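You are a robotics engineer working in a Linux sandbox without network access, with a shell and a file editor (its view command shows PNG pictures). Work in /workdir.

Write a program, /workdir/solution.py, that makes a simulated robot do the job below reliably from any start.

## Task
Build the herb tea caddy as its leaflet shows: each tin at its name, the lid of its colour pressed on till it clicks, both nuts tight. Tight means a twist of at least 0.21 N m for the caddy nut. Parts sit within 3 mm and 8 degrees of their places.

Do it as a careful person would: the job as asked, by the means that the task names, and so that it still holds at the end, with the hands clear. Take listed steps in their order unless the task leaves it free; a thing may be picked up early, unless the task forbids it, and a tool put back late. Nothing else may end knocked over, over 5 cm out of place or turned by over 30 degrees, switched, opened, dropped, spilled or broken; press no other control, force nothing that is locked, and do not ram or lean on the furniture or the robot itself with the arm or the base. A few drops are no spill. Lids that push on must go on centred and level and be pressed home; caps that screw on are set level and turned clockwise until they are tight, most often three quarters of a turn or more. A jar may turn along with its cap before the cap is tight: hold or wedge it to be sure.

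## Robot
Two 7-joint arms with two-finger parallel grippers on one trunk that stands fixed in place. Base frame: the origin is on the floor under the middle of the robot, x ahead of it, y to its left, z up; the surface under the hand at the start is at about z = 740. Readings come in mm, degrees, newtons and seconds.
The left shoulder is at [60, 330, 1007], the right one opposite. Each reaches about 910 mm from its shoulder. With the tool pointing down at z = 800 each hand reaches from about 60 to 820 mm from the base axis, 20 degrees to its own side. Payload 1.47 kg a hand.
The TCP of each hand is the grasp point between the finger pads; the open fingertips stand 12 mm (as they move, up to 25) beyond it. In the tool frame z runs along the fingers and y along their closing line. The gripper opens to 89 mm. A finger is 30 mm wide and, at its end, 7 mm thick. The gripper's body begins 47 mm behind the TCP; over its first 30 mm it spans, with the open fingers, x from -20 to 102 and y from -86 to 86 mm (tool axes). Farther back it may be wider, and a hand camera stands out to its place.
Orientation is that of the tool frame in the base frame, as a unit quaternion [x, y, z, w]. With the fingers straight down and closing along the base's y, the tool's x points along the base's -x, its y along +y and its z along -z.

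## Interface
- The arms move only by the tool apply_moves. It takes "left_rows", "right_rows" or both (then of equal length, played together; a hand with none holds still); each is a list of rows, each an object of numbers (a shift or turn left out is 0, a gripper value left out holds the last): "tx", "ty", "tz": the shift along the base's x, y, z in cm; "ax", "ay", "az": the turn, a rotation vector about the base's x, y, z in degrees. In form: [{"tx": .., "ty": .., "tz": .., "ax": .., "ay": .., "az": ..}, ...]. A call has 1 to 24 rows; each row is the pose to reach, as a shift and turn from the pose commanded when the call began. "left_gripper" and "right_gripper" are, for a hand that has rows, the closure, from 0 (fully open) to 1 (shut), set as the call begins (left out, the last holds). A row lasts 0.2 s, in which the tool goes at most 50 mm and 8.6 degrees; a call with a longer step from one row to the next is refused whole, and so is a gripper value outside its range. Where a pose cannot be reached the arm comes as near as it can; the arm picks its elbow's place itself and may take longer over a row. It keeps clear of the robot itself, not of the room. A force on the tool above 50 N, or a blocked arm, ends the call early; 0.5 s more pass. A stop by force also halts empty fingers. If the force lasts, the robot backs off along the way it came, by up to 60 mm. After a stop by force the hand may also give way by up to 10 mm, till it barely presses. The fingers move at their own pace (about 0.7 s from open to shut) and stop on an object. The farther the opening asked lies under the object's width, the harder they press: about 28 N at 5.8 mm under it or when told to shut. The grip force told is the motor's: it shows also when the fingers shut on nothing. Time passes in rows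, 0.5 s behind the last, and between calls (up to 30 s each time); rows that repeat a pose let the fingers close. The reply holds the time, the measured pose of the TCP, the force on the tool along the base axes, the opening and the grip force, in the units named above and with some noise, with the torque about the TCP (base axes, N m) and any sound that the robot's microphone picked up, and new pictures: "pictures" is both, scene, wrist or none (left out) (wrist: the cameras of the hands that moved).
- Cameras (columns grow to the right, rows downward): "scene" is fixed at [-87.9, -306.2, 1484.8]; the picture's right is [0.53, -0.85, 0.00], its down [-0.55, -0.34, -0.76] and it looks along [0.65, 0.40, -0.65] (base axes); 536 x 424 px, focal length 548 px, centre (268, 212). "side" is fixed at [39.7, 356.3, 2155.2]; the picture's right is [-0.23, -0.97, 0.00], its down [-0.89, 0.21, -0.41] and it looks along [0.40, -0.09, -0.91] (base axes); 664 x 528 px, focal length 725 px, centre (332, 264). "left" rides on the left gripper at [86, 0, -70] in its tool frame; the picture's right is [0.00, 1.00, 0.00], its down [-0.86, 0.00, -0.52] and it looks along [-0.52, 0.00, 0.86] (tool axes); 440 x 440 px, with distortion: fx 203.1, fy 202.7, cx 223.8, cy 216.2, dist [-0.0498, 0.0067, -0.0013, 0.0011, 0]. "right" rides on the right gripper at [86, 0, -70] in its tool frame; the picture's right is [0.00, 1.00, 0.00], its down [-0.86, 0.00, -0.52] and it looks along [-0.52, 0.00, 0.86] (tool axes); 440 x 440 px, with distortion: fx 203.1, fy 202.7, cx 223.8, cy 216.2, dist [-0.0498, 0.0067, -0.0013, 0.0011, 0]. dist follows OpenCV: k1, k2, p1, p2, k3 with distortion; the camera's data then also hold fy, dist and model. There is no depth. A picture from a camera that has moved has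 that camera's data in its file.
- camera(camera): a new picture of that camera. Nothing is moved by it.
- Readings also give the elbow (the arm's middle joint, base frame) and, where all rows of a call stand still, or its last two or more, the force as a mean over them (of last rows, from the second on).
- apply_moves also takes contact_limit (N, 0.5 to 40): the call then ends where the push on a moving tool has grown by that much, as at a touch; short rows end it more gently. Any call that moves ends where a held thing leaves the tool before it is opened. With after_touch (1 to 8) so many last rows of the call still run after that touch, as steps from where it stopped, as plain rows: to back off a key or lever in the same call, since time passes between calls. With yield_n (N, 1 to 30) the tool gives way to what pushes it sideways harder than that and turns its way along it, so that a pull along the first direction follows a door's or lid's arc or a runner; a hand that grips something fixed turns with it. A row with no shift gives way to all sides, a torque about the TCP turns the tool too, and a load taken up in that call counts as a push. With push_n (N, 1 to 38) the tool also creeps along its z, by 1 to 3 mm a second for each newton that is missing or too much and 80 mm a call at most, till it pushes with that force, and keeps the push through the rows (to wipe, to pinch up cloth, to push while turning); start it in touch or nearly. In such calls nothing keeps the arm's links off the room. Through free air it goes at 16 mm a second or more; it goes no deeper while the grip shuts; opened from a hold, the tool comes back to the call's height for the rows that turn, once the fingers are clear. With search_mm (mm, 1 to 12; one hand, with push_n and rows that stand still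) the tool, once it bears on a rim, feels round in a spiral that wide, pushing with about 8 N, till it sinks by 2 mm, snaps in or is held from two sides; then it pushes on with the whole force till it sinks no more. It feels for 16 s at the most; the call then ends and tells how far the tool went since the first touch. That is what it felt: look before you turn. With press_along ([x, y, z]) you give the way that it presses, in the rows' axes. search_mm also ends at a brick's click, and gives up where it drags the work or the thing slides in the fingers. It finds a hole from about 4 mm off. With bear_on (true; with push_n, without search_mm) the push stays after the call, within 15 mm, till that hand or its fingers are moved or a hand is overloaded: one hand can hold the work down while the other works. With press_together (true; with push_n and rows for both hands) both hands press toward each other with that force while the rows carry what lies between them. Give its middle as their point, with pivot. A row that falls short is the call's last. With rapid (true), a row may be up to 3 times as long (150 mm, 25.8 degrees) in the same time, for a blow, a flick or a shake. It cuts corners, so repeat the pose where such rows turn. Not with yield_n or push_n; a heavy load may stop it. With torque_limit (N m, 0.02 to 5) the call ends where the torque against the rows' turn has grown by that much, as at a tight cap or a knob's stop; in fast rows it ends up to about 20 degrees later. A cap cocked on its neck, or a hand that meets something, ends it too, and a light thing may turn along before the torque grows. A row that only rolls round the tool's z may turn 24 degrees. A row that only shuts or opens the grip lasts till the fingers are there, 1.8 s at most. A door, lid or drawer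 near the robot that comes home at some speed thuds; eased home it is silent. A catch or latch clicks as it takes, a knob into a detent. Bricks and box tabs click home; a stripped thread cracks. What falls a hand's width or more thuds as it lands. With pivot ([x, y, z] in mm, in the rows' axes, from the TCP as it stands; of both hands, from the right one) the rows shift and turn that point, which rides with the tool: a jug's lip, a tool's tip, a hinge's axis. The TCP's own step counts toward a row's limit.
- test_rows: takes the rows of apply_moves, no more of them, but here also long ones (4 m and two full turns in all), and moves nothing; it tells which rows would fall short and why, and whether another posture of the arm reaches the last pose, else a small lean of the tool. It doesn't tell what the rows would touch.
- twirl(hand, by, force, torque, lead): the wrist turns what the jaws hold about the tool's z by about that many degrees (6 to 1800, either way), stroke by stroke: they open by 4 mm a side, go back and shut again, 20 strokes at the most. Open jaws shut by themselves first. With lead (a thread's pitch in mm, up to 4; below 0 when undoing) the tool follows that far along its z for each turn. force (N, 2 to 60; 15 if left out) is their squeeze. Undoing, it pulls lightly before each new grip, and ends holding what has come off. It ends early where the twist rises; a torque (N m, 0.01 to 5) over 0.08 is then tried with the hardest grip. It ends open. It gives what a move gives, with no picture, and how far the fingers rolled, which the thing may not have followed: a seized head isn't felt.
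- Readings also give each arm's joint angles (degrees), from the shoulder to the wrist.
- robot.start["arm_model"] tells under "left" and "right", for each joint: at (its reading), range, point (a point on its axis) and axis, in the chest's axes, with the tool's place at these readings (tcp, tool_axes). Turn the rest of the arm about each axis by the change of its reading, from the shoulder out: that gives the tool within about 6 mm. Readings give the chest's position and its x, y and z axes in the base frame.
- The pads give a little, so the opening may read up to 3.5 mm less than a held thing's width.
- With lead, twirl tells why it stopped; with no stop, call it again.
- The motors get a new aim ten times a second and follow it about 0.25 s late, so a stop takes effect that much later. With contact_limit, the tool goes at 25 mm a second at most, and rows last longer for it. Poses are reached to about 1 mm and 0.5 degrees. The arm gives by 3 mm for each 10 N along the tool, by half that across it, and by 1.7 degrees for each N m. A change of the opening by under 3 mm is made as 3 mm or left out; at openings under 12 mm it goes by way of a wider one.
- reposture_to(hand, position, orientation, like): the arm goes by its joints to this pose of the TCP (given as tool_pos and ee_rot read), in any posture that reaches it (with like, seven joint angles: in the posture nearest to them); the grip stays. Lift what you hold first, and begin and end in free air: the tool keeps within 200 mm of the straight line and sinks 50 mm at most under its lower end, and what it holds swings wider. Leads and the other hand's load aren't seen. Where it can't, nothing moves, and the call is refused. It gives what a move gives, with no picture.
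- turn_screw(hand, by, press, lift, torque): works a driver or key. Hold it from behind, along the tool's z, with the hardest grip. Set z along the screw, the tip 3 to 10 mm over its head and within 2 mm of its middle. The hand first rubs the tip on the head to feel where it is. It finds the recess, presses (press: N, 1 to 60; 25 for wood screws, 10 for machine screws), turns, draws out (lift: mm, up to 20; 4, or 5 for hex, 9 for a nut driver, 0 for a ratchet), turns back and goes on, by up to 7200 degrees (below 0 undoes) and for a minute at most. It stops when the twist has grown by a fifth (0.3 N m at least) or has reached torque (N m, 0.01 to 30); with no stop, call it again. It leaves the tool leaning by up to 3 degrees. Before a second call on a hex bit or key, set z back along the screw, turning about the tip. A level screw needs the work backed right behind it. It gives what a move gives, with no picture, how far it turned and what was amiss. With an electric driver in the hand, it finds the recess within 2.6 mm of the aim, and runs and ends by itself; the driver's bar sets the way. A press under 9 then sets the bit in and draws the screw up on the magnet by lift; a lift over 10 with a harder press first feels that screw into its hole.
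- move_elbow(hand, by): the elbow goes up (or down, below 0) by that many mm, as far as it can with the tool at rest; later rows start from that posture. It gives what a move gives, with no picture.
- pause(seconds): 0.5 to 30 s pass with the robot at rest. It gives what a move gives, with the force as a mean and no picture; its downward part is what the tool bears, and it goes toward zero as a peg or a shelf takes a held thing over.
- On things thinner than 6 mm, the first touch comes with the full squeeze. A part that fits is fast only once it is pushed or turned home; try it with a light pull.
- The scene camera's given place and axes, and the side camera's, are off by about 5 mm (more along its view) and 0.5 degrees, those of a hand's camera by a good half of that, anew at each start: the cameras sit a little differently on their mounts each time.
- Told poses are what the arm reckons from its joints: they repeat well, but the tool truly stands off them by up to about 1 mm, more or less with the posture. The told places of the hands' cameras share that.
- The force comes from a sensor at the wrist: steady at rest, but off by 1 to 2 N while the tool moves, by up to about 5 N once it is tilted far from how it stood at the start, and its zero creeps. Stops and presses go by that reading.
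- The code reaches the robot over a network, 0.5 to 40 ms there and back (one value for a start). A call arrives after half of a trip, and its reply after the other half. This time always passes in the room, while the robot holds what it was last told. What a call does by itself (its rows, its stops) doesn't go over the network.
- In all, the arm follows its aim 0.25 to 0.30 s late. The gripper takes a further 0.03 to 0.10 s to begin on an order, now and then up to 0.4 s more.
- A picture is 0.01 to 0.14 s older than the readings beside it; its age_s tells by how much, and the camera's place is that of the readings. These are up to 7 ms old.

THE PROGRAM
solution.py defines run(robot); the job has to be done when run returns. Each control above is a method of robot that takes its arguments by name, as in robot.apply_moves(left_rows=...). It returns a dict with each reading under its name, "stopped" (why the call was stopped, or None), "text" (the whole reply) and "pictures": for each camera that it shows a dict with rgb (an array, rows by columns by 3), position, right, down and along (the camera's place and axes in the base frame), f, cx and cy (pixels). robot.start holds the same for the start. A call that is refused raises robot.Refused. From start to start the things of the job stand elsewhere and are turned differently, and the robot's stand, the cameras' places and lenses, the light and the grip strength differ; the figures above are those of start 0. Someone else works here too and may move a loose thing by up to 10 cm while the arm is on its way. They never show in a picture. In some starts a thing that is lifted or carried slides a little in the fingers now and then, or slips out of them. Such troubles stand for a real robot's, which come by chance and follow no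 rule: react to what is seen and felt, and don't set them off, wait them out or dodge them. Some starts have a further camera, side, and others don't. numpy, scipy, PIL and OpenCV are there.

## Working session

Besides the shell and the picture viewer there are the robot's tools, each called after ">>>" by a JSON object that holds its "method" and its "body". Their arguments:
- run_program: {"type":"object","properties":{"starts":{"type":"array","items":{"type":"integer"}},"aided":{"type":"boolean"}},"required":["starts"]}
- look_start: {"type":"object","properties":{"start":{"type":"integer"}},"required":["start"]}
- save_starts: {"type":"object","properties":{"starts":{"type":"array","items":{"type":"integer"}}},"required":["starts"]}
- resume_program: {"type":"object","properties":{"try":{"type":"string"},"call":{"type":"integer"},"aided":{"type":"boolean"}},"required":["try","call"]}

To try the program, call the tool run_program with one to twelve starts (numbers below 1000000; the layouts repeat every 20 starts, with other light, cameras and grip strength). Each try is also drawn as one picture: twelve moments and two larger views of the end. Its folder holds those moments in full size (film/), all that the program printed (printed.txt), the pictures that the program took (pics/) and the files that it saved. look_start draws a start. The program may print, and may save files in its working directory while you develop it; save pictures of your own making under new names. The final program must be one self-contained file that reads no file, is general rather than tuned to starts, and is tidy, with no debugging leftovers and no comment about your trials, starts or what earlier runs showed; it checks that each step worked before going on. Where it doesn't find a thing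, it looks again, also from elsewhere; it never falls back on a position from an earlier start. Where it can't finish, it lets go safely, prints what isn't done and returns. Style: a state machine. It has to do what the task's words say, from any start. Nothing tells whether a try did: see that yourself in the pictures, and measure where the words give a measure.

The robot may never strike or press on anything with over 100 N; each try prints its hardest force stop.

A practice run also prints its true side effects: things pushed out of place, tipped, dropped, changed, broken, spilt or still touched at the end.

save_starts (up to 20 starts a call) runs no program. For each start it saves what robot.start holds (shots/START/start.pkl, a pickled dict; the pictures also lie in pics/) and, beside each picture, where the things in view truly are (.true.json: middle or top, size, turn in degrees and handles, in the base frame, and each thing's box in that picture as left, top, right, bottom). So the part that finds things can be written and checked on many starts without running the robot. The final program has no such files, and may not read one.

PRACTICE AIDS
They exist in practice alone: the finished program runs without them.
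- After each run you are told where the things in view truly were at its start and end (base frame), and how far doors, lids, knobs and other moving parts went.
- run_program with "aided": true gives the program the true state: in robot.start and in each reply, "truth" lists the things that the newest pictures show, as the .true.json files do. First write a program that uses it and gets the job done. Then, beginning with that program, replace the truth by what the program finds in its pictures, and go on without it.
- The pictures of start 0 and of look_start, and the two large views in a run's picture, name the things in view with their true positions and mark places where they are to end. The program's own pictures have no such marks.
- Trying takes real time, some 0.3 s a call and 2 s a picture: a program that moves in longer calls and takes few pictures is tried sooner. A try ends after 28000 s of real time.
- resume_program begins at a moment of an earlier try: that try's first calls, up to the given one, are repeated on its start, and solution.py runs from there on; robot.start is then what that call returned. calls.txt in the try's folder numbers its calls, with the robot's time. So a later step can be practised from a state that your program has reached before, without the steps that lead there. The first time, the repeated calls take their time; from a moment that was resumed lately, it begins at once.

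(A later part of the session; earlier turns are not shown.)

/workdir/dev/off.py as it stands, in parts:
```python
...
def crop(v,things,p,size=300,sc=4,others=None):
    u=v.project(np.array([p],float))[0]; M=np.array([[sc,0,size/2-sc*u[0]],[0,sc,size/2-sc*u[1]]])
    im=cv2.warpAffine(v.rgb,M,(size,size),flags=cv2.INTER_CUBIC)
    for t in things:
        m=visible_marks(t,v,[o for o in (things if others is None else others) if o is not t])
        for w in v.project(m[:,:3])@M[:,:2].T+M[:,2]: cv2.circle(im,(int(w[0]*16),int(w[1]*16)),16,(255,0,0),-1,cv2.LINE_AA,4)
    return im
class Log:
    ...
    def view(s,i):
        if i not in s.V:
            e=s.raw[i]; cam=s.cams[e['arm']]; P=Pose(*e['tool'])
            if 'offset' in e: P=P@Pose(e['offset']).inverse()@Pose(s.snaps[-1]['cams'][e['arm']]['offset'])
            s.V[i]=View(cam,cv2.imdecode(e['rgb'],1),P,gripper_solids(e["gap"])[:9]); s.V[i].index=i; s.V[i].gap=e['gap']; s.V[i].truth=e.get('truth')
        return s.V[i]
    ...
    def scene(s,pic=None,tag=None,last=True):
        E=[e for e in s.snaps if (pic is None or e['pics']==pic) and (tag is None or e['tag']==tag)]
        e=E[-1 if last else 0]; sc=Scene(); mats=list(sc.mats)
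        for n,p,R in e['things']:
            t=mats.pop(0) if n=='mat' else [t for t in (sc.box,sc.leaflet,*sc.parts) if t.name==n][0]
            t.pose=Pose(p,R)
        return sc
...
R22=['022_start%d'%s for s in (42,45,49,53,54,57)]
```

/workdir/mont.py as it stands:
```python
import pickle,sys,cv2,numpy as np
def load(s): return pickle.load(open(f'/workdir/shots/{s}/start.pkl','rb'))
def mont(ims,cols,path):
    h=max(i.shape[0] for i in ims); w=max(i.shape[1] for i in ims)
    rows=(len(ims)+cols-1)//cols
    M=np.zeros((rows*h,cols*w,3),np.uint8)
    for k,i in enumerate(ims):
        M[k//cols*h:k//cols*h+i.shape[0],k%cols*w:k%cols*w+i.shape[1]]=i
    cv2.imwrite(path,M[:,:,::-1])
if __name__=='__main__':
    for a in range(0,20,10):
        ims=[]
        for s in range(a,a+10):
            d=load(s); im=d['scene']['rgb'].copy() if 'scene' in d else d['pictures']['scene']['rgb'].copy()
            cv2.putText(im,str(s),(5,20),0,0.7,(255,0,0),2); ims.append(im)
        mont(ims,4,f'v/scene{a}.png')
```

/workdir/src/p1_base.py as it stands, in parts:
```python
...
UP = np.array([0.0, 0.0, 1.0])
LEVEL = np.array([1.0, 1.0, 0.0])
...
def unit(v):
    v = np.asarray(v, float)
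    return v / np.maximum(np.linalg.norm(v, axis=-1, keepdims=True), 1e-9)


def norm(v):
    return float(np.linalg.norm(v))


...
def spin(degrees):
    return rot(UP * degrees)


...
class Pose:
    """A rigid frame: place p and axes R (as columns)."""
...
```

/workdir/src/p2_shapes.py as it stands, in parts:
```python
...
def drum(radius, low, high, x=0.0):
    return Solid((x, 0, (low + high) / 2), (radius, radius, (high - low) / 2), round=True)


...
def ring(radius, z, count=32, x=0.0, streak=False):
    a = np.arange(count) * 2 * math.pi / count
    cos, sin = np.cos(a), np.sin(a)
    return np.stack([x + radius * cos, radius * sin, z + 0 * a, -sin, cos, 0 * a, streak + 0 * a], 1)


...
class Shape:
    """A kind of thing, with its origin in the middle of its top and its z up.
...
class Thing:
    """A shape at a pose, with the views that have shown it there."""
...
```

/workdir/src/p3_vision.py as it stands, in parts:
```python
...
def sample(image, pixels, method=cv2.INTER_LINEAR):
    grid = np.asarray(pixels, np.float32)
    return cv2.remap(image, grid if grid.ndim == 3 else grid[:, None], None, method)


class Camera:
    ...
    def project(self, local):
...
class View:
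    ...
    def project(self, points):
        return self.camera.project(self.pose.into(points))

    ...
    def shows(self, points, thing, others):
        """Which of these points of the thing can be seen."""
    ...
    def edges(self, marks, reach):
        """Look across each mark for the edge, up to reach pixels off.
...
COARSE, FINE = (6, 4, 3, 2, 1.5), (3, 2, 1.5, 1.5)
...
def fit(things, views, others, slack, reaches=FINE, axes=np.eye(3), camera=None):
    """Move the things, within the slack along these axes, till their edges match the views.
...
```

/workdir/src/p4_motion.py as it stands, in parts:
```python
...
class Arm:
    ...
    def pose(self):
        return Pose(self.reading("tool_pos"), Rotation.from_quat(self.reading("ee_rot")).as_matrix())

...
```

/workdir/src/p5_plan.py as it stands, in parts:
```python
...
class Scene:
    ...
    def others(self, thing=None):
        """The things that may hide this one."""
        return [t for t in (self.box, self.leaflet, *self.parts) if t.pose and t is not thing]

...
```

```bash
cd /workdir; python dev/ins.py r 026_start60 026_start74 | cut -c1-220; python dev/ins.py handle 026_start60 026_start74 | cut -c1-220;  W=170 ./lg 026_start60 'AIM: first nut' 60
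```

```text
60 long divider 17 err[-1.  -0.7] z-0.3 t0 yaw-0.2  -42.4 -47.8 
60 first cross  21 err[ 0.1 -0.7] z0.0 t0 yaw0.1  -11.4 w-12.5(-0,0,0;0.00) w-16.3(-1,0,1;0.03) -38.2 
60 second cross 25 err[ 0.  -0.3] z-0.8 t1 yaw0.0  -38.3 
60 first nut 33   -13.7 
74 long divider 17 err[-0.2  0.4] z-0.5 t0 yaw0.0  -43.8 -47.5 
74 first cross  21 err[ 0.3 -0.5] z-0.9 t1 yaw-0.1  -33.2 
74 second cross 25 err[-0.1  0.3] z-0.2 t0 yaw0.0  -11.4 w-12.2(-0,1,-0;-0.03) w-18.2(-0,0,-0;-0.02) -38.4 
74 first nut 33   -9.6 w-9.3(-3,-0,2;0.00) w-8.5(-1,0,1;-0.01) w-9.6(-3,-2,3;0.00) w-9.5(-3,-2,1;0.00) w-9.8(-2,-4,4;0.01) w-9.5(-1,-1,0;0.00) w-9.7(-1,-1,1;0.01) FAIL
74 first nut 34   -9.2 w-9.3(-1,-1,2;0.00) w-9.2(-3,-1,2;0.00) w-9.0(-3,-1,1;0.01) w-9.3(-3,-2,2;0.00) w-9.7(-2,-3,1;0.00) w-9.5(-3,-3,4;0.01) w-9.2(-1,-3,3;0.00) FAIL
74 first nut 35   -9.6 w-9.2(-2,-0,2;0.00) w-9.3(-3,-0,1;0.00) w-8.8(-2,-1,1;0.00) w-9.2(-2,-2,3;0.00) w-9.3(-3,-3,3;0.00) w-9.2(-2,-2,3;0.00) w-9.2(-1,-2,3;-0.01) FAIL
74 first nut 36   -9.1 w-9.1(-1,-1,3;0.01) w-9.1(-0,-1,3;0.00) w-9.1(-0,0,1;0.00) w-9.3(-0,0,1;0.00) w-9.2(-2,-2,2;0.00) w-9.2(1,-0,3;0.01) w-9.2(1,0,2;-0.01) FAIL
74 first nut 37   -9.7 w-9.7(-1,0,0;-0.01) w-9.8(-0,0,0;0.00) w-9.8(-0,0,0;0.00) w-9.9(0,-0,3;0.00) w-9.9(1,0,3;0.00) w-9.9(-0,0,0;-0.01) w-9.9(1,-0,3;0.00) FAIL
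74 first nut 38   -11.2 w-11.2(-0,-1,3;0.00) w-11.2(-0,-1,3;0.00) w-11.2(-0,0,1;0.00) w-11.4(-0,0,1;-0.01) w-11.4(-1,-0,0;0.00) w-11.4(0,0,0;0.00) w-11.5(-0,0,1;-0.02) FAIL
74 first nut 39   -10.9 w-10.9(-0,-0,3;0.00) w-10.9(0,-1,3;0.00) w-10.9(0,-0,3;0.00) w-10.9(-0,1,0;-0.02) w-10.9(-1,0,0;-0.01) w-11.0(-0,0,1;-0.01) w-11.0(-1,0,0;0.00) FAIL
74 first nut 40   -10.7 w-10.7(-1,-0,3;0.01) w-10.7(-1,-0,0;0.00) w-10.7(0,-1,3;0.01) w-10.7(0,0,3;-0.01) w-10.9(0,-0,2;0.00) w-10.7(-0,-0,1;0.00) w-10.8(-1,-0,0;-0.01) FAIL
74 first nut 41   -11.3 
60 handle 29 err[-0.7 -0.3] z-0.7 t1 yaw-0.5  -32.2 
74 handle 29 err[ 0.6 -0.5] z0.1 t0 yaw-0.7  -32.2 
AIM: first nut  (t 236)
#120 l n16  -> [670.6 275.3 857.0|17.9/0.7] F[-0.1, 0.7, 0.1] T0.01 g27.2/28 
refit first nut v33(1) ok e0.79 c0.54 d[ 0.2  0.  -1.5] r[ 0.  -1.5  0. ] -> [670.6 275.3 844.0|-162.1/1.3]
refit box v33(1) ok e0.92 c0.88 d[-0.5 -0.2 -0. ] r[-0.  0.  0.] -> [553.8 237.3 789.3|18.2/0.1]
true box d[-0.2  0.3  0.3] yaw0.2
INSERT: first nut  (t 240)
#122 l n4  -> [670.2 276.0 843.5|17.9/1.7] F[-0.1, 0.4, 0.0] T0.00 g27.2/28 
#123 l n10 {cl2.5} -> [670.1 275.4 829.8|17.9/1.6] F[0.0, 0.7, 0.6] T0.00 g26.8/28 row 9 TOUCH
START_NUT: first nut  (t 244)
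TAKE_SEAT: first nut  (t 244)
#124 l n7 {'push_n': 4} -> [670.1 275.8 829.7|-8.6/1.7] F[-2.2, 0.8, 4.0] T0.03 g26.8/28 
TIGHTEN: first nut  (t 245)
#125 l n5 {gr0.61} -> [670.1 276.0 825.6|45.4/0.3] F[0.3, 0.8, 0.2] T0.00 g34.0/0 
#126 l n5 {'torque_limit': 0.3, gr1.0} -> [670.2 275.8 825.7|-8.9/0.2] F[-1.8, 2.0, 2.7] T0.03 g27.6/28 
#127 l n5 {gr0.61} -> [670.5 275.9 825.4|45.3/0.2] F[0.0, 0.6, 0.0] T0.01 g34.8/0 
#128 l n5 {'torque_limit': 0.3, gr1.0} -> [670.4 275.8 825.4|-9.1/0.2] F[-0.4, 0.5, 2.5] T0.01 g26.8/28 
#129 l n5 {gr0.61} -> [670.7 275.6 825.8|45.4/0.3] F[-0.1, 0.7, 0.1] T0.00 g34.8/0 
#130 l n5 {'torque_limit': 0.3, gr1.0} -> [670.3 275.9 825.1|-9.1/0.3] F[-3.8, 0.6, 3.4] T0.02 g27.6/28 
#131 l n5 {gr0.61} -> [670.6 276.2 825.0|45.2/0.4] F[0.0, 1.1, 0.4] T0.00 g34.8/0 
#132 l n5 {'torque_limit': 0.3, gr1.0} -> [670.6 276.0 825.0|-8.9/0.1] F[-1.1, 0.6, 2.6] T-0.01 g26.8/28 
#133 l n5 {gr0.61} -> [671.0 275.6 825.5|45.2/0.1] F[0.0, 0.4, 0.4] T0.00 g33.5/0 
#134 l n5 {'torque_limit': 0.3, gr1.0} -> [670.8 276.1 825.4|-9.1/0.2] F[-0.6, 0.7, 2.5] T0.01 g27.6/28 
#135 l n5 {gr0.61} -> [670.6 274.6 824.8|45.2/0.3] F[0.2, 0.5, 0.3] T0.00 g34.8/0 
#136 l n5 {'torque_limit': 0.3, gr1.0} -> [670.8 276.0 825.0|-8.9/0.0] F[-4.0, 0.4, 2.7] T0.03 g26.8/28 
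#137 l n5 {gr0.61} -> [671.2 277.2 824.9|45.3/0.1] F[0.2, 0.5, 0.1] T0.01 g33.5/0 
#138 l n5 {'torque_limit': 0.3, gr1.0} -> [671.4 275.9 825.2|-9.1/0.1] F[-0.9, 0.5, 3.0] T-0.02 g27.6/28 
#139 l n5 {gr0.61} -> [671.3 275.1 823.8|45.3/0.2] F[-0.2, 0.4, 0.1] T0.01 g34.8/0 
#140 l n5 {'torque_limit': 0.3, gr1.0} -> [671.0 275.9 824.8|-8.7/0.2] F[-4.1, 0.1, 2.8] T0.03 g26.8/28 
#141 l n5 {gr0.61} -> [671.0 275.8 825.3|45.2/0.3] F[-0.2, 0.5, 0.2] T0.01 g34.8/0 
#142 l n5 {'torque_limit': 0.3, gr1.0} -> [670.9 275.9 825.2|-9.2/0.0] F[-0.9, 0.7, 2.8] T0.00 g28.1/28 
#143 l n5 {gr0.61} -> [670.7 275.9 825.0|45.4/0.3] F[0.1, 0.6, 0.2] T0.00 g34.8/0 
#144 l n5 {'torque_limit': 0.3, gr1.0} -> [671.0 276.0 825.2|-9.2/0.1] F[-0.9, 0.8, 2.6] T-0.02 g26.8/28 
#145 l n5 {gr0.61} -> [671.5 275.7 824.8|44.9/0.1] F[-0.1, 0.9, 0.3] T0.01 g34.8/0 
#146 l n5 {'torque_limit': 0.3, gr1.0} -> [671.3 275.9 824.7|-9.1/0.1] F[-0.8, 0.3, 3.0] T0.00 g28.1/28 
#147 l n5 {gr0.61} -> [671.1 276.1 825.2|45.2/0.2] F[0.0, 0.6, 0.3] T0.00 g34.8/0 
#148 l n5 {'torque_limit': 0.3, gr1.0} -> [671.6 275.7 825.6|-8.7/0.3] F[-2.0, 0.6, 3.7] T0.03 g26.8/28 
#149 l n5 {gr0.61} -> [671.1 276.5 824.4|45.4/0.3] F[0.2, 0.4, 0.2] T0.01 g34.0/0 
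#150 l n5 {'torque_limit': 0.3, gr1.0} -> [671.1 276.0 824.6|-9.2/0.2] F[-0.7, 1.7, 2.6] T-0.02 g27.6/28 
#151 l n5 {gr0.61} -> [671.8 276.0 825.5|45.0/0.3] F[0.0, 0.5, 0.5] T0.00 g34.8/0 
#152 l n5 {'torque_limit': 0.3, gr1.0} -> [671.5 276.0 825.3|-9.1/0.2] F[-0.6, 1.1, 2.6] T0.02 g26.8/28 
#153 l n5 {gr0.61} -> [671.5 275.7 825.5|45.2/0.3] F[-0.1, 0.7, 0.4] T0.00 g34.0/0 
#154 l n5 {'torque_limit': 0.3, gr1.0} -> [671.1 276.1 825.1|-9.1/0.3] F[-0.2, 0.5, 2.5] T0.00 g28.1/28 
#155 l n5 {gr0.61} -> [671.5 276.0 825.1|45.2/0.1] F[0.1, 0.8, 0.3] T0.00 g34.8/0 
#156 l n5 {'torque_limit': 0.3, gr1.0} -> [671.4 275.9 824.8|-9.1/0.1] F[-0.3, 0.7, 3.0] T0.01 g26.8/28 
#157 l n5 {gr0.61} -> [671.3 276.5 825.5|45.4/0.0] F[0.4, 0.5, -0.2] T0.00 g34.0/0 
#158 l n5 {'torque_limit': 0.3, gr1.0} -> [671.4 275.9 824.9|-9.2/0.0] F[0.0, 0.8, 2.9] T-0.03 g27.6/28 
#159 l n5 {gr0.61} -> [671.5 276.3 824.8|45.4/0.2] F[0.3, 0.4, 0.3] T0.00 g34.8/0 
#160 l n5 {'torque_limit': 0.3, gr1.0} -> [671.1 275.9 824.6|-9.3/0.3] F[-0.3, 0.8, 3.0] T0.01 g26.8/27 
#161 l n5 {gr0.61} -> [670.9 275.9 824.9|45.1/0.0] F[0.6, 0.7, 0.6] T0.00 g34.0/0 
#162 l n5 {'torque_limit': 0.3, gr1.0} -> [670.9 276.0 824.7|-9.1/0.0] F[-0.5, 0.5, 2.8] T0.02 g28.1/28 
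#163 l n5 {gr0.61} -> [670.6 275.6 824.9|45.2/0.3] F[0.2, 0.8, -0.2] T0.00 g34.8/0 
#164 l n5 {'torque_limit': 0.3, gr1.0} -> [670.5 276.2 824.8|-9.2/0.2] F[0.1, 1.1, 2.6] T0.00 g26.8/28 
#165 l n5 {gr0.61} -> [670.8 276.6 825.1|45.0/0.1] F[0.3, 0.5, 0.1] T0.00 g34.0/0 
#166 l n5 {'torque_limit': 0.3, gr1.0} -> [671.0 276.1 825.0|-9.1/0.3] F[-0.7, 0.4, 2.9] T-0.02 g28.1/29 
#167 l n5 {gr0.61} -> [671.2 276.3 824.2|45.3/0.3] F[0.0, 0.7, 0.4] T0.00 g34.0/0 
#168 l n5 {'torque_limit': 0.3, gr1.0} -> [670.8 276.3 824.5|-9.4/0.1] F[0.3, 0.8, 0.8] T0.00 g26.8/28 
#169 l n5 {gr0.61} -> [670.8 275.8 824.7|45.0/0.3] F[0.4, 0.6, 0.7] T0.00 g34.0/0 
#170 l n5 {'torque_limit': 0.3, gr1.0} -> [670.5 276.1 824.6|-9.1/0.1] F[0.7, 0.8, 0.7] T0.01 g28.1/28 
#171 l n5 {gr0.61} -> [670.6 275.4 825.4|45.2/0.1] F[0.2, 0.5, 0.2] T0.00 g34.0/0 
#172 l n5 {'torque_limit': 0.3, gr1.0} -> [670.3 276.4 824.9|-8.9/0.1] F[0.0, 0.9, 2.7] T0.03 g26.8/28 
```

```bash
cd /workdir && W=170 ./lg 026_start74 'LOCATE: first nut' 400 | grep -v push_n | head -80
```

```text
LOCATE: first nut  (t 227)
plan first nut left tool [461.5 515.9 776.6|45.0/0.3] tw200 slack277 pitch0 gap47 spot None 0.0s
#113 l n22 {gr0.47} -> [461.4 515.3 846.6|45.0/0.3] F[-0.3, 0.5, 0.0] T-0.01 g47.2/0 
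refit first nut v31(15) ok e0.59 c0.81 d[-0.  -0.1  0.2] r[0.2 0.2 0.1] -> [461.4 515.9 762.4|0.0/0.5]
refit first nut v31(1) ok e0.64 c0.90 d[-0.9 -0.7  0. ] r[-0.   0.   0.3] -> [460.5 515.3 762.4|0.4/0.5]
PICK: first nut  (t 232)
#115 l n4  -> [460.7 515.0 816.2|45.4/0.8] F[-0.3, 0.7, 0.0] T0.00 g47.2/0 
#116 l n10 {cl4} -> [460.8 514.8 776.5|45.4/0.3] F[0.0, 0.4, 0.0] T0.00 g47.2/0 
refit first nut v32(16) ok e0.45 c0.63 d[1.  0.4 0.6] r[0.1 0.3 0.7] -> [461.5 515.7 763.0|1.0/0.8]
refit first nut v32(1) ok e0.49 c0.72 d[-1.1 -1.2  0. ] r[-0.  -0.  -0.2] -> [460.4 514.4 763.0|0.9/0.8]
#118 l n2 {gr1.0} -> [460.8 515.3 776.7|45.4/0.3] F[0.0, 0.2, 0.2] T0.00 g27.9/28 
#119 l n7  -> [460.7 515.2 846.8|45.4/0.3] F[0.2, 0.5, -0.8] T0.00 g27.9/28 
AIM: first nut  (t 240)
#120 l n22  -> [511.0 326.3 872.9|-86.7/0.1] F[-0.1, 0.4, -0.5] T0.00 g27.9/28 
#121 l n2  -> [510.5 327.4 856.1|-86.6/0.1] F[0.0, 0.3, -0.4] T0.01 g27.9/28 
refit first nut v33(1) ok e0.62 c0.17 d[0.2 0.  1. ] r[-0.  -2.4 -0. ] -> [510.5 327.7 841.6|93.4/2.5]
refit box v33(1) ok e0.95 c0.84 d[-0.7  0.4  0. ] r[ 0.  0. -0.] -> [517.1 205.8 789.5|93.3/0.0]
true box d[-0.9 -0.2  0.5] yaw0.3
INSERT: first nut  (t 245)
#123 l n4  -> [510.0 328.5 845.5|-86.9/2.6] F[-0.2, 0.4, -0.3] T0.01 g27.9/28 
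#124 l n10 {cl2.5} -> [510.7 329.4 835.9|-86.8/2.4] F[-0.6, 3.0, 1.0] T-0.01 g27.9/28 row 8 TOUCH
!!TROUBLE it does not go in
first nut: it does not go in
RECOVER: first nut  (t 262)
#132 l n2  -> [512.6 329.4 858.4|-86.9/2.4] F[0.0, 0.4, -0.6] T-0.01 g27.9/28 
AIM: first nut  (t 262)
#133 l n6  -> [510.2 328.2 857.1|-86.8/2.4] F[0.2, 1.0, -0.4] T0.00 g27.9/28 
refit first nut v34(1) ok e0.58 c0.14 d[-0.3  0.  -0.5] r[ 0.   0.8 -0. ] -> [510.2 328.2 843.1|93.2/0.9]
refit box v34(1) ok e0.91 c0.83 d[0.3 0.2 0. ] r[ 0. -0.  0.] -> [517.4 206.0 789.5|93.3/0.0]
true box d[-0.6  0.   0.5] yaw0.3
INSERT: first nut  (t 264)
#135 l n4  -> [510.6 328.0 844.6|-86.8/1.5] F[-0.2, 0.7, -0.2] T0.00 g27.9/28 
#136 l n10 {cl2.5} -> [510.6 328.4 835.4|-86.8/1.5] F[-0.1, 1.2, 0.0] T0.00 g27.9/27 row 7 TOUCH
!!TROUBLE it does not go in
first nut: it does not go in
RECOVER: first nut  (t 280)
#144 l n2  -> [512.8 328.4 857.3|-86.8/1.4] F[0.0, 0.7, -0.5] T0.00 g27.9/28 
AIM: first nut  (t 281)
#145 l n6  -> [510.3 327.6 857.6|-86.8/1.4] F[0.3, 0.7, -0.7] T0.01 g27.9/28 
refit first nut v35(1) ok e0.56 c0.16 d[-0.1  0.   0.2] r[-0.  -1.8 -0. ] -> [510.2 328.0 843.4|93.2/2.1]
refit box v35(1) ok e0.93 c0.83 d[-0.2 -0.   0. ] r[ 0. -0.  0.] -> [517.2 206.0 789.5|93.3/0.0]
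true box d[-0.8 -0.   0.5] yaw0.3
INSERT: first nut  (t 283)
#147 l n4  -> [510.2 328.6 844.8|-86.8/3.6] F[0.2, 0.7, -0.1] T0.00 g27.9/28 
#148 l n10 {cl2.5} -> [510.4 329.0 835.2|-86.8/3.6] F[-0.2, 1.1, -0.5] T-0.01 g27.9/28 row 8 TOUCH
!!TROUBLE it does not go in
first nut: it does not go in
RECOVER: first nut  (t 299)
#156 l n2  -> [512.0 328.9 857.2|-86.7/3.2] F[0.2, 0.5, -0.4] T0.00 g27.9/28 
AIM: first nut  (t 300)
#157 l n6  -> [510.0 328.0 856.7|-86.7/3.3] F[0.3, 0.6, -0.4] T-0.01 g27.9/28 
refit first nut v36(1) ok e0.58 c0.16 d[-0.3  0.   0.4] r[-0.  -1.5  0. ] -> [509.9 328.2 842.1|93.3/1.6]
refit box v36(1) ok e0.93 c0.82 d[ 0.1 -0.3  0. ] r[ 0. -0. -0.] -> [517.3 205.7 789.5|93.3/0.0]
true box d[-0.7 -0.3  0.5] yaw0.3
INSERT: first nut  (t 302)
#159 l n4  -> [510.4 327.7 845.3|-86.7/4.8] F[0.3, 0.5, -0.2] T0.01 g27.9/28 
#160 l n10 {cl2.5} -> [510.9 327.9 836.2|-86.7/4.8] F[0.0, 0.6, 0.0] T0.00 g27.9/28 row 8 TOUCH
!!TROUBLE it does not go in
first nut: it does not go in
RECOVER: first nut  (t 318)
#168 l n2  -> [512.0 328.4 858.0|-86.8/4.8] F[0.1, 0.6, -0.4] T-0.01 g27.9/28 
AIM: first nut  (t 319)
#169 l n6  -> [510.0 327.2 857.5|-86.8/4.8] F[0.3, 1.0, -0.4] T-0.01 g27.9/28 
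refit first nut v37(1) ok e0.58 c0.19 d[-0.5 -0.   0.6] r[-0.  -1.5 -0. ] -> [509.9 327.5 842.3|93.3/1.6]
refit box v37(1) ok e0.91 c0.81 d[-0.1  0.2 -0. ] r[-0.   0.  -0.1] -> [517.2 205.9 789.5|93.2/0.0]
true box d[-0.8 -0.1  0.5] yaw0.2
INSERT: first nut  (t 321)
#171 l n4  -> [510.7 328.3 845.9|-86.6/6.4] F[0.3, 0.5, -0.3] T-0.01 g27.9/28 
#172 l n10 {cl2.5} -> [511.1 328.2 836.2|-86.7/6.4] F[0.3, 0.7, 0.5] T-0.01 g27.9/28 row 8 TOUCH
!!TROUBLE it does not go in
first nut: it does not go in
RECOVER: first nut  (t 337)
#180 l n2  -> [513.1 328.6 858.8|-86.7/6.3] F[0.1, 0.8, 0.0] T-0.01 g27.9/28 
AIM: first nut  (t 338)
#181 l n6  -> [510.9 328.0 858.3|-86.7/6.4] F[0.4, 0.4, -0.4] T-0.01 g27.9/28 
refit first nut v38(1) ok e0.57 c0.18 d[-0.7 -0.   0.8] r[ 0.  -1.4  0. ] -> [510.8 328.5 842.3|93.3/1.4]
refit box v38(1) ok e0.91 c0.82 d[0.1 0.  0. ] r[0.  0.  0.1] -> [517.2 205.9 789.5|93.3/0.0]
true box d[-0.8 -0.1  0.5] yaw0.3
INSERT: first nut  (t 340)
#183 l n4  -> [510.5 328.1 847.5|-86.6/7.9] F[0.4, 0.4, -0.3] T-0.01 g27.9/28 
```

```bash
cd /workdir && W=170 ./lg 026_start60 'RELEASE: first nut' 400 | grep -v push_n | head -50; grep -n -B8 'RELEASE: first nut' runs/026_start60/printed.txt | cut -c1-250; cat dev/show.py | head -30
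```

```text
RELEASE: first nut  (t 403)
TAKE_SEAT: first nut  (t 403)
#207 l n2 {gr0.61} -> [670.1 277.7 826.0|32.8/0.2] F[-0.2, 0.4, 0.6] T0.00 g34.0/0 
#208 l n7  -> [669.6 277.5 895.9|32.8/0.2] F[0.5, 0.5, 0.5] T0.01 g34.0/0 
VERIFY: first nut  (t 406)
#209 l n2 {gr0.0} -> [669.6 277.5 895.8|32.8/0.2] F[0.5, 0.5, 0.6] T0.01 g88.8/0 
refit box v34(1) ok e0.87 c0.86 d[ 0.3  1.2 -0. ] r[ 0.  -0.   0.4] -> [554.1 238.5 789.3|18.6/0.1]
true box d[0.1 0.5 0.3] yaw-0.4
refit first nut v34(1) ok e0.73 c0.73 d[0.2 0.6 0. ] r[-0.  0.  0.] -> [670.5 278.0 810.6|-161.7/0.1]
CHOOSE: first nut  (t 408)
LOCATE: second nut  (t 408)
plan second nut left tool [454.6 452.0 777.3|15.0/0.2] tw178 slack306 pitch0 gap47 spot None 0.0s
#211 l n13 {gr0.47} -> [454.3 451.4 847.4|15.3/0.5] F[0.4, 0.5, 0.5] T0.01 g46.8/0 
refit second nut v35(15) ok e0.76 c0.67 d[-0.   0.   0.1] r[0.2 0.3 0.2] -> [454.6 452.1 763.0|0.2/0.6]
refit second nut v35(1) ok e0.76 c0.68 d[-0.2  0.2  0. ] r[-0.   0.   0.4] -> [454.3 452.2 763.0|0.6/0.6]
PICK: second nut  (t 411)
#213 l n4  -> [454.4 451.4 817.1|15.7/0.4] F[0.1, 0.5, 0.7] T0.01 g46.8/0 
#214 l n11 {cl4} -> [454.5 452.1 777.1|15.9/0.5] F[0.3, 0.6, 0.7] T0.01 g46.8/0 
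refit second nut v36(16) ok e0.52 c0.57 d[ 0.2 -0.2  0.4] r[0.2 0.3 0.2] -> [454.5 452.1 763.4|0.8/1.0]
refit second nut v36(1) ok e0.54 c0.56 d[-0.7 -0.2  0. ] r[-0.   0.   0.8] -> [453.8 451.9 763.4|1.5/1.0]
#216 l n2 {gr1.0} -> [454.6 452.1 777.3|15.9/0.4] F[0.2, 0.7, 0.7] T0.01 g26.4/28 
#217 l n7  -> [454.5 452.1 847.5|15.9/0.6] F[0.5, 0.2, 0.3] T0.01 g26.4/28 
AIM: second nut  (t 419)
#218 l n14  -> [438.8 199.8 855.5|18.5/0.2] F[-0.3, 0.8, 0.1] T0.01 g26.4/28 
refit second nut v37(1) ok e0.69 c0.41 d[ 0. -0.  4.] r[ 0.  -2.4  0. ] -> [438.2 199.6 837.8|-161.5/2.7]
refit box v37(1) ok e0.94 c0.79 d[-0.5 -0.1  0. ] r[-0.   0.   0.1] -> [553.6 238.4 789.4|18.7/0.1]
true box d[-0.4  0.4  0.4] yaw-0.3
#220 l n6  -> [437.4 199.4 859.9|18.5/2.4] F[0.0, 0.4, 0.1] T0.00 g26.4/28 
refit second nut v38(1) ok e0.69 c0.39 d[ 0.1  0.  -0. ] r[ 0.  -0.7  0. ] -> [437.6 199.5 842.3|-161.5/0.9]
refit box v38(1) ok e0.94 c0.78 d[0.1 0.2 0. ] r[-0.  0.  0.] -> [553.7 238.6 789.4|18.7/0.1]
true box d[-0.3  0.6  0.4] yaw-0.3
INSERT: second nut  (t 424)
#222 l n4  -> [437.9 199.0 847.9|18.5/3.1] F[-0.1, 0.5, 0.2] T0.00 g26.4/28 
#223 l n10 {cl2.5} -> [437.5 198.6 840.5|18.5/3.1] F[-0.2, 0.4, 0.3] T0.00 g26.4/28 row 6 TOUCH
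!!TROUBLE it does not go in
second nut: it does not go in
RECOVER: second nut  (t 440)
#231 l n2  -> [439.7 199.6 860.9|19.0/3.2] F[-0.1, 0.5, 0.0] T0.00 g26.4/28 
AIM: second nut  (t 441)
#232 l n6  -> [437.6 198.7 860.5|19.0/3.2] F[-0.4, 0.4, 0.5] T0.00 g26.4/27 
refit second nut v39(1) ok e0.74 c0.39 d[-0.4 -0.   0.4] r[ 0.  -0.9  0. ] -> [437.7 198.7 842.4|-161.0/1.0]
refit box v39(1) ok e0.95 c0.78 d[-0.2  0.3  0. ] r[-0.  0. -0.] -> [553.5 238.8 789.4|18.7/0.1]
true box d[-0.5  0.8  0.4] yaw-0.3
INSERT: second nut  (t 443)
#234 l n4  -> [437.1 199.5 849.1|18.7/4.2] F[0.0, 0.7, 0.2] T0.00 g26.4/28 
#235 l n10 {cl2.5} -> [436.9 199.1 840.3|18.7/4.0] F[-1.0, 0.2, 0.8] T0.00 g26.4/28 row 7 TOUCH
!!TROUBLE it does not go in
second nut: it does not go in
RECOVER: second nut  (t 458)
#243 l n2  -> [439.4 200.5 862.0|18.7/4.2] F[-0.3, 0.2, 0.2] T0.00 g26.4/28 
316-      #199 l n5 {'left_gripper': 0.61} -> [669.8 276.8 824.6|45.3/0.3] F[0.0, 0.6, 0.3] T0.00 g34.0/0 
317-      #200 l n5 {'torque_limit': 0.3, 'left_gripper': 1.0} -> [669.7 277.4 824.6|-8.9/0.2] F[0.0, 1.0, 2.7] T-0.02 g26.8/28 
318-      #201 l n5 {'left_gripper': 0.61} -> [670.1 277.3 824.9|45.1/0.3] F[0.2, 0.8, 0.5] T0.01 g34.0/0 
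319-      #202 l n5 {'torque_limit': 0.3, 'left_gripper': 1.0} -> [669.9 277.6 825.0|-8.9/0.1] F[-0.4, 1.3, 2.6] T-0.02 g28.1/28 
320-      #203 l n5 {'left_gripper': 0.61} -> [670.1 278.2 825.1|45.4/0.2] F[0.2, 0.7, 0.5] T0.00 g34.0/0 
321-      #204 l n5 {'torque_limit': 0.3, 'left_gripper': 1.0} -> [669.9 277.5 824.9|0.1/0.4] F[-0.3, 1.9, 1.0] T-0.18 g26.8/28 stopped in row 5 (left hand): the torque grew by the amount asked; the commanded pose is now the measured one
322-      #205 l n4 {'left_gripper': 0.61} -> [669.8 277.8 825.3|32.5/0.3] F[0.1, 0.2, 0.2] T0.01 g34.0/0 
323-      #206 l n0 {'hand': 'left', 'by': 20, 'force': 40, 'torque': 0.3} -> [670.1 277.7 826.0|32.8/0.2] F[-0.1, 0.4, 0.5] T0.00 g41.2/0 fingers rolled: 1.0|strokes: 2|stopped: the twist at the wrist rose to the torque asked for
324:  RELEASE: first nut  (call 206, pic 33, clock 403, cpu 80)
# show.py RUN 46 47:name ...   overlay of the last snapshot at each view, beside the plain picture
exec(open('/workdir/dev/off.py').read())
import os
L=Log(sys.argv[1]); ims=[]; S=int(os.environ.get('S',330)); Z=float(os.environ.get('Z',2.2))
for a in sys.argv[2:]:
    i=int(a.split(':')[0]); v=L.view(i)
    E=[e for e in L.snaps if e['pics']==i and e['tag'].startswith('refit')] or [e for e in L.snaps if e['pics']>=i][:1]
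    sc=L.scene(pic=E[-1]['pics'],tag=E[-1]['tag']); T=sc.others()
    name=a.split(':')[1].replace('_',' ') if ':' in a else L.raw[i]['state'][1]
    t=[t for t in T if t.name==name]; c=t[0].pose.p-t[0].pose.z*min(12,t[0].shape.height/2) if t else v.tool.p
    im=crop(v,T,c,S,Z); cv2.putText(im,str(i),(4,16),0,0.55,(255,255,0),2)
    ims+= [im] if os.environ.get('NOPLAIN') else [im,crop(v,[],c,S,Z)]
mont(ims,min(len(ims),int(os.environ.get('C',4))),'/tmp/a.png')
```

```bash
cd /workdir && export OMP_NUM_THREADS=1 OPENBLAS_NUM_THREADS=1; S=380 Z=4.5 python dev/show.py 026_start74 32 33 36 41 && cp /tmp/a.png /tmp/b.png; S=380 Z=4.5 python dev/show.py 026_start60 33 37 38 45; W=170 ./lg 026_start74 'INSERT: first nut' 12; W=170 ./lg 026_start60 'INSERT: second nut' 12
```

```text
INSERT: first nut  (t 245)
#123 l n4  -> [510.0 328.5 845.5|-86.9/2.6] F[-0.2, 0.4, -0.3] T0.01 g27.9/28 
#124 l n10 {cl2.5} -> [510.7 329.4 835.9|-86.8/2.4] F[-0.6, 3.0, 1.0] T-0.01 g27.9/28 row 8 TOUCH
#125 l n2 {'push_n': 2} -> [509.9 328.6 836.2|-86.8/2.3] F[-0.2, 3.4, 2.0] T0.00 g27.9/28 
#126 l n7 {'push_n': 2} -> [510.6 327.3 837.0|-86.9/2.4] F[0.1, 0.6, 0.7] T-0.01 g27.9/28 
#127 l n7 {'push_n': 2} -> [510.8 329.1 835.9|-86.8/2.4] F[-1.9, 2.7, 2.6] T0.00 g27.9/28 
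#128 l n7 {'push_n': 2} -> [510.9 328.8 836.0|-86.8/2.3] F[-2.0, 2.5, 1.3] T0.00 g27.9/28 
#129 l n7 {'push_n': 2} -> [510.9 329.0 835.7|-86.8/2.3] F[-3.8, 2.2, 3.9] T0.01 g27.9/28 
#130 l n7 {'push_n': 2} -> [511.2 328.8 836.0|-86.8/2.4] F[-0.9, 0.9, 0.4] T0.00 g27.9/28 
#131 l n7 {'push_n': 2} -> [511.1 329.0 835.8|-86.9/2.4] F[-1.5, 1.4, 1.0] T0.01 g27.9/28 
!!TROUBLE it does not go in
first nut: it does not go in
INSERT: second nut  (t 424)
#222 l n4  -> [437.9 199.0 847.9|18.5/3.1] F[-0.1, 0.5, 0.2] T0.00 g26.4/28 
#223 l n10 {cl2.5} -> [437.5 198.6 840.5|18.5/3.1] F[-0.2, 0.4, 0.3] T0.00 g26.4/28 row 6 TOUCH
#224 l n2 {'push_n': 2} -> [437.5 198.6 840.4|18.5/3.1] F[-1.1, 1.0, 3.1] T0.00 g26.4/28 
#225 l n7 {'push_n': 2} -> [437.0 198.5 839.8|18.5/2.9] F[-2.3, -0.1, 1.3] T0.01 g26.4/28 
#226 l n7 {'push_n': 2} -> [436.8 198.5 839.6|18.5/2.9] F[-4.3, -0.1, 2.7] T0.01 g26.4/28 
#227 l n7 {'push_n': 2} -> [437.4 198.6 840.2|18.9/3.0] F[-3.2, -0.7, 2.5] T0.00 g26.4/28 
#228 l n7 {'push_n': 2} -> [437.5 198.5 840.3|18.9/3.1] F[-3.2, -0.3, 2.0] T0.01 g26.4/28 
#229 l n7 {'push_n': 2} -> [437.1 198.5 839.8|18.9/2.9] F[-4.5, 0.0, 2.9] T0.00 g26.4/28 
#230 l n7 {'push_n': 2} -> [438.0 198.8 840.5|18.9/3.0] F[-4.0, 0.3, 3.3] T0.00 g26.4/28 
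!!TROUBLE it does not go in
second nut: it does not go in
```

View /tmp/b.png

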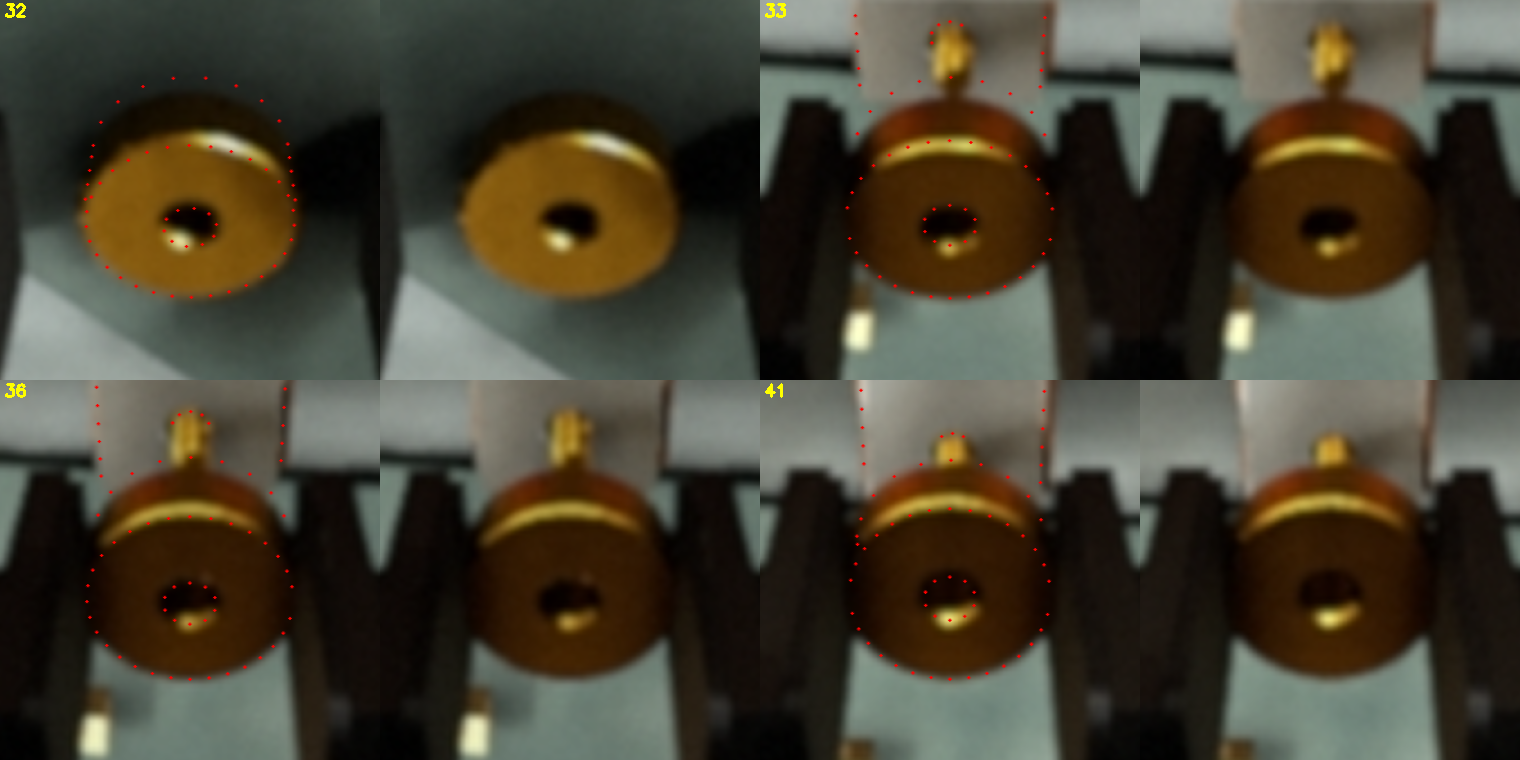

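```bash
cd /workdir && cat dev/off.py; cat > dev/n1.py <<'EOF'
exec(open('/workdir/dev/off.py').read())
np.set_printoptions(precision=2)
for run in ['026_start60','026_start74']+R22:
    L=Log(run)
    for name in ('first nut','second nut'):
        R=[e for e in L.log if e['kind']=='refit' and e['name']==name and len(e['views'])==16]
        if not R: continue
        r=R[0]; views=[L.view(i) for i in r['views']]
        sc=L.scene(pic=r['views'][-1],tag='refit '+name); nut=[p for p in sc.parts if p.name==name][0]; oth=sc.others(nut)
        body=drum(13.5,-9,0)
        t=Thing('n',Shape([body],[ring(13.6,0,40),ring(3.3,0,12)],[('brass',body)]),Pose(nut.pose.p))
        fit([t],views,oth,(20,20,10,.01,.01,.01),COARSE)
        out=''
        for v in views[-2:]:
            m=ring(13.6,0,40); m[:,:3]+=t.pose.p
            f,a,g=v.edges(m,2.5); u=v.project(m[:,:3]); rad=unit(u-u.mean(0)); scale=np.linalg.norm(u-u.mean(0),axis=1)/13.6
            out+=' r%.2f'%(13.6+np.median((((f-u)*rad).sum(1)/scale)[g]))
            way=unit((v.pose.p-t.pose.p)*LEVEL); zs=np.arange(-3,-20,-.25)
            P=np.mean([sample(v.image,v.project(t.pose.p+spin(k)@way*13.6+zs[:,None]*UP))[:,0] for k in (-25,-12,0,12,25)],0)
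            G=np.linalg.norm(np.diff(P,axis=0),axis=1); G[:10]=0; out+=' low%.1f'%(zs[G.argmax()]-.12)
        print(run[-2:],name[:3],'old',nut.pose.p,'new',t.pose.p,out)
EOF
export OMP_NUM_THREADS=1 OPENBLAS_NUM_THREADS=1; python dev/n1.py
```

```text
import pickle,sys,time,glob,numpy as np
sys.path.insert(0,'/workdir')
from mont import mont
for f in sorted(glob.glob('/workdir/src/p[1-5]_*.py')): exec(compile(open(f).read(),f,'exec'))
np.set_printoptions(suppress=True,precision=1,linewidth=170)
TRUTH=pickle.load(open('/workdir/truth.pkl','rb'))
NAMES={'herb caddy box':'box','long divider':'long divider','cross divider':'cross divider','chamomile tin':'yellow tin','mint tin':'green tin','horchata tin':'pink tin','aniseed tin':'blue tin','guayusa tin':'purple tin','verbena tin':'orange tin','caddy handle':'handle'}
def myname(n): return NAMES.get(n,n.replace('tin lid','lid'))
def loadviews(run):
    S=pickle.load(open(f'/workdir/runs/{run}/shots.pkl','rb')); cams={}; V=[]
    for p in S:
        if 'tool' not in p: continue
        T=Pose(*p['tool'])
        if p['cam'] not in cams: cams[p['cam']]=Camera(p,T); cams[p['cam']].take_balance([q['rgb'] for q in S if q['cam']==p['cam']]); cams[p['cam']].name=p['cam']
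        v=View(cams[p['cam']],p,p['gap']); v.tag=p['tag']; V.append(v)
    return V,cams
def overlay(v,things,sc=2,others=None,fingers=False):
    im=cv2.resize(v.rgb,None,fx=sc,fy=sc,interpolation=cv2.INTER_CUBIC)
    for t in things:
        m=visible_marks(t,v,[o for o in (things if others is None else others) if o is not t])
        for u in (v.project(m[:,:3])+.5)*sc-.5: cv2.circle(im,(int(u[0]*16),int(u[1]*16)),14,(255,0,0),-1,cv2.LINE_AA,4)
    if fingers:
        c=cv2.resize(v.open_pixels([]),None,fx=sc,fy=sc); im[(c>.3)&(c<.7)]=(0,255,255)
    return im
def shape_of(n):
    k=n.split()
    if k[-1]=='lid': return lid_shape(k[0])
    if k[-1]=='tin': return tin_shape(k[0])
    return dict(box=box_shape,leaflet=leaflet_shape,handle=handle_shape,nut=nut_shape,long=lambda:divider_shape(89.5,(-30,30)),cross=lambda:divider_shape(59.5,()),mat=lambda:mat_shape(160,139))[k[0]]()
def found(s): return [Thing(n,shape_of(n),Pose(p,R)) for n,p,R in pickle.load(open(f'/workdir/dev/found{s}.pkl','rb'))]
def survey(s): return loadviews(glob.glob(f'/workdir/runs/01[67]_start{s}')[0].split('/')[-1])
def crop(v,things,p,size=300,sc=4,others=None):
    u=v.project(np.array([p],float))[0]; M=np.array([[sc,0,size/2-sc*u[0]],[0,sc,size/2-sc*u[1]]])
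    im=cv2.warpAffine(v.rgb,M,(size,size),flags=cv2.INTER_CUBIC)
    for t in things:
        m=visible_marks(t,v,[o for o in (things if others is None else others) if o is not t])
        for w in v.project(m[:,:3])@M[:,:2].T+M[:,2]: cv2.circle(im,(int(w[0]*16),int(w[1]*16)),16,(255,0,0),-1,cv2.LINE_AA,4)
    return im
class Log:
    def __init__(s,run):
        run=glob.glob(f'/workdir/runs/{run}*')[0]; s.run=run; s.start=int(run.split('start')[-1])
        s.L=pickle.load(open(run+'/log.pkl','rb')); s.snaps=[e for e in s.L if e['kind']=='snap']; s.refits=[e for e in s.L if e['kind']=='refit']
        s.cams={}
        st=pickle.load(open('/workdir/shots/0/start.pkl','rb'))
        for n,c in s.snaps[-1]['cams'].items():
            cam=Camera(dict(st['pictures'][n],f=c['focal'][0],fy=c['focal'][1],cx=c['centre'][0],cy=c['centre'][1],dist=c['dist']),Pose())
            cam.mount,cam.balance,cam.name=Pose(*c['mount']),c['balance'],n; s.cams[n]=cam
        s.raw={e['index']:e for e in s.L if e['kind']=='view'}; s.V={}
    def view(s,i):
        if i not in s.V:
            e=s.raw[i]; cam=s.cams[e['arm']]; P=Pose(*e['tool'])
            if 'offset' in e: P=P@Pose(e['offset']).inverse()@Pose(s.snaps[-1]['cams'][e['arm']]['offset'])
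            s.V[i]=View(cam,cv2.imdecode(e['rgb'],1),P,gripper_solids(e["gap"])[:9]); s.V[i].index=i; s.V[i].gap=e['gap']; s.V[i].truth=e.get('truth')
        return s.V[i]
    def survey(s):
        n=[e for e in s.snaps if e['tag']=='survey'][0]['pics']
        return [s.view(i) for i in sorted(s.raw) if i<=n]
    def scene(s,pic=None,tag=None,last=True):
        E=[e for e in s.snaps if (pic is None or e['pics']==pic) and (tag is None or e['tag']==tag)]
        e=E[-1 if last else 0]; sc=Scene(); mats=list(sc.mats)
        for n,p,R in e['things']:
            t=mats.pop(0) if n=='mat' else [t for t in (sc.box,sc.leaflet,*sc.parts) if t.name==n][0]
            t.pose=Pose(p,R)
        return sc
def ps(P): return '[%.1f %.1f %.1f|%.0f/%.0f]' % (*P.p, heading(P.x), min(angle(P.z, UP), angle(P.z, -UP))) if P else None
def true_of(v,name,near):
    n=name.replace('first ','').replace('second ',''); E=[e for e in (v['truth'] if isinstance(v,dict) else v.truth) or [] if myname(e['name'])==n]
    return min(E,key=lambda e:norm(e['centre']-near)) if E else None
R22=['022_start%d'%s for s in (42,45,49,53,54,57)]Traceback (most recent call last):
  File "/workdir/dev/n1.py", line 6, in <module>
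    R=[e for e in L.log if e['kind']=='refit' and e['name']==name and len(e['views'])==16]
                  ^^^^^
AttributeError: 'Log' object has no attribute 'log'
```

```bash
cd /workdir && export OMP_NUM_THREADS=1 OPENBLAS_NUM_THREADS=1; sed -i "s/L.log if e\['kind'\]=='refit' and/L.refits if/" dev/n1.py; python dev/n1.py
```

```text
60 fir old [443.32 523.94 763.26] new [443.46 524.08 762.98]  r13.83 low-10.6 r13.93 low-9.1
60 sec old [453.82 451.87 763.4 ] new [454.54 452.06 763.06]  r13.88 low-10.9 r13.63 low-8.6
74 fir old [460.39 514.43 763.  ] new [461.41 515.68 762.5 ]  r14.24 low-9.6 r13.95 low-8.6
53 sec old [506.46 470.25 763.37] new [506.38 470.56 763.33]  r13.89 low-10.6 r13.57 low-8.9
```

```bash
cd /workdir && cat > dev/n2.py <<'EOF'
exec(open('/workdir/dev/off.py').read())
np.set_printoptions(precision=2); ims=[]
rt,zt,rl,zl,rh=eval(sys.argv[1])
G={'top':ring(rt,zt,48),'low':ring(rl,zl,48),'hole':ring(rh,0,16)}
for run in ['026_start60','026_start74','022_start44']+R22:
    L=Log(run)
    for name in ('first nut','second nut'):
        R=[e for e in L.refits if e['name']==name and len(e['views'])>=15 and L.raw[e['views'][-1]]['state'][0]=='pick']
        R=R or [e for e in L.refits if e['name']==name and len(e['views'])>=15]
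        if not R: continue
        r=R[0]; views=[L.view(i) for i in r['views']]
        sc=L.scene(pic=r['views'][-1],tag='refit '+name); nut=[p for p in sc.parts if p.name==name][0]; oth=sc.others(nut)
        body=drum(13.9,zl,0)
        t=Thing('n',Shape([body],list(G.values()),[('brass',body)]),Pose(nut.pose.p))
        fit([t],views,oth,(20,20,10,.01,.01,.01),COARSE)
        out=''
        for v in views[-1:]:
            way=unit((v.pose.p-t.pose.p)*LEVEL)
            for k,m0 in G.items():
                m=m0.copy(); m[:,:3]+=t.pose.p; rad=unit(m0[:,:3]*LEVEL)
                f,a,g=v.edges(m,2.5); u=v.project(m[:,:3]); d=((f-u)*a).sum(1)/((v.project(m[:,:3]+rad)-u)*a).sum(1); g&=v.shows(m[:,:3],t,oth); c=rad@way
                out+=' | '+k+' '+' '.join('%5.2f'%np.median(d[g&s]) if (g&s).any() else '  -  ' for s in ((c>.7,abs(c)<.4,c<-.7) if k!='low' else (c>.7,)))
            ims.append(crop(v,[t],t.pose.p-UP*4,260,4,[]))
        print(run[-2:],name[:3],L.raw[r['views'][-1]]['state'][0][:4],t.pose.p,out)
mont(ims[:12],6,'/tmp/a.png')
EOF
export OMP_NUM_THREADS=1 OPENBLAS_NUM_THREADS=1; python dev/n2.py '13.8,0,13.9,-9,3.3'
```

```text
60 fir pick [443.32 524.06 762.84]  | top  0.05  0.10  0.57 | low -0.26 | hole -0.13  0.38 -0.09
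60 sec pick [454.45 452.1  762.97]  | top -0.23 -0.26  0.91 | low -0.50 | hole -0.37  0.50  0.95
74 fir pick [461.28 515.58 762.67]  | top  0.17 -0.00  0.80 | low -0.46 | hole -0.69 -0.03 -0.40Traceback (most recent call last):
  File "/workdir/dev/n2.py", line 6, in <module>
    L=Log(run)
  File "<string>", line 42, in __init__
FileNotFoundError: [Errno 2] No such file or directory: '/workdir/runs/022_start44/log.pkl'
```

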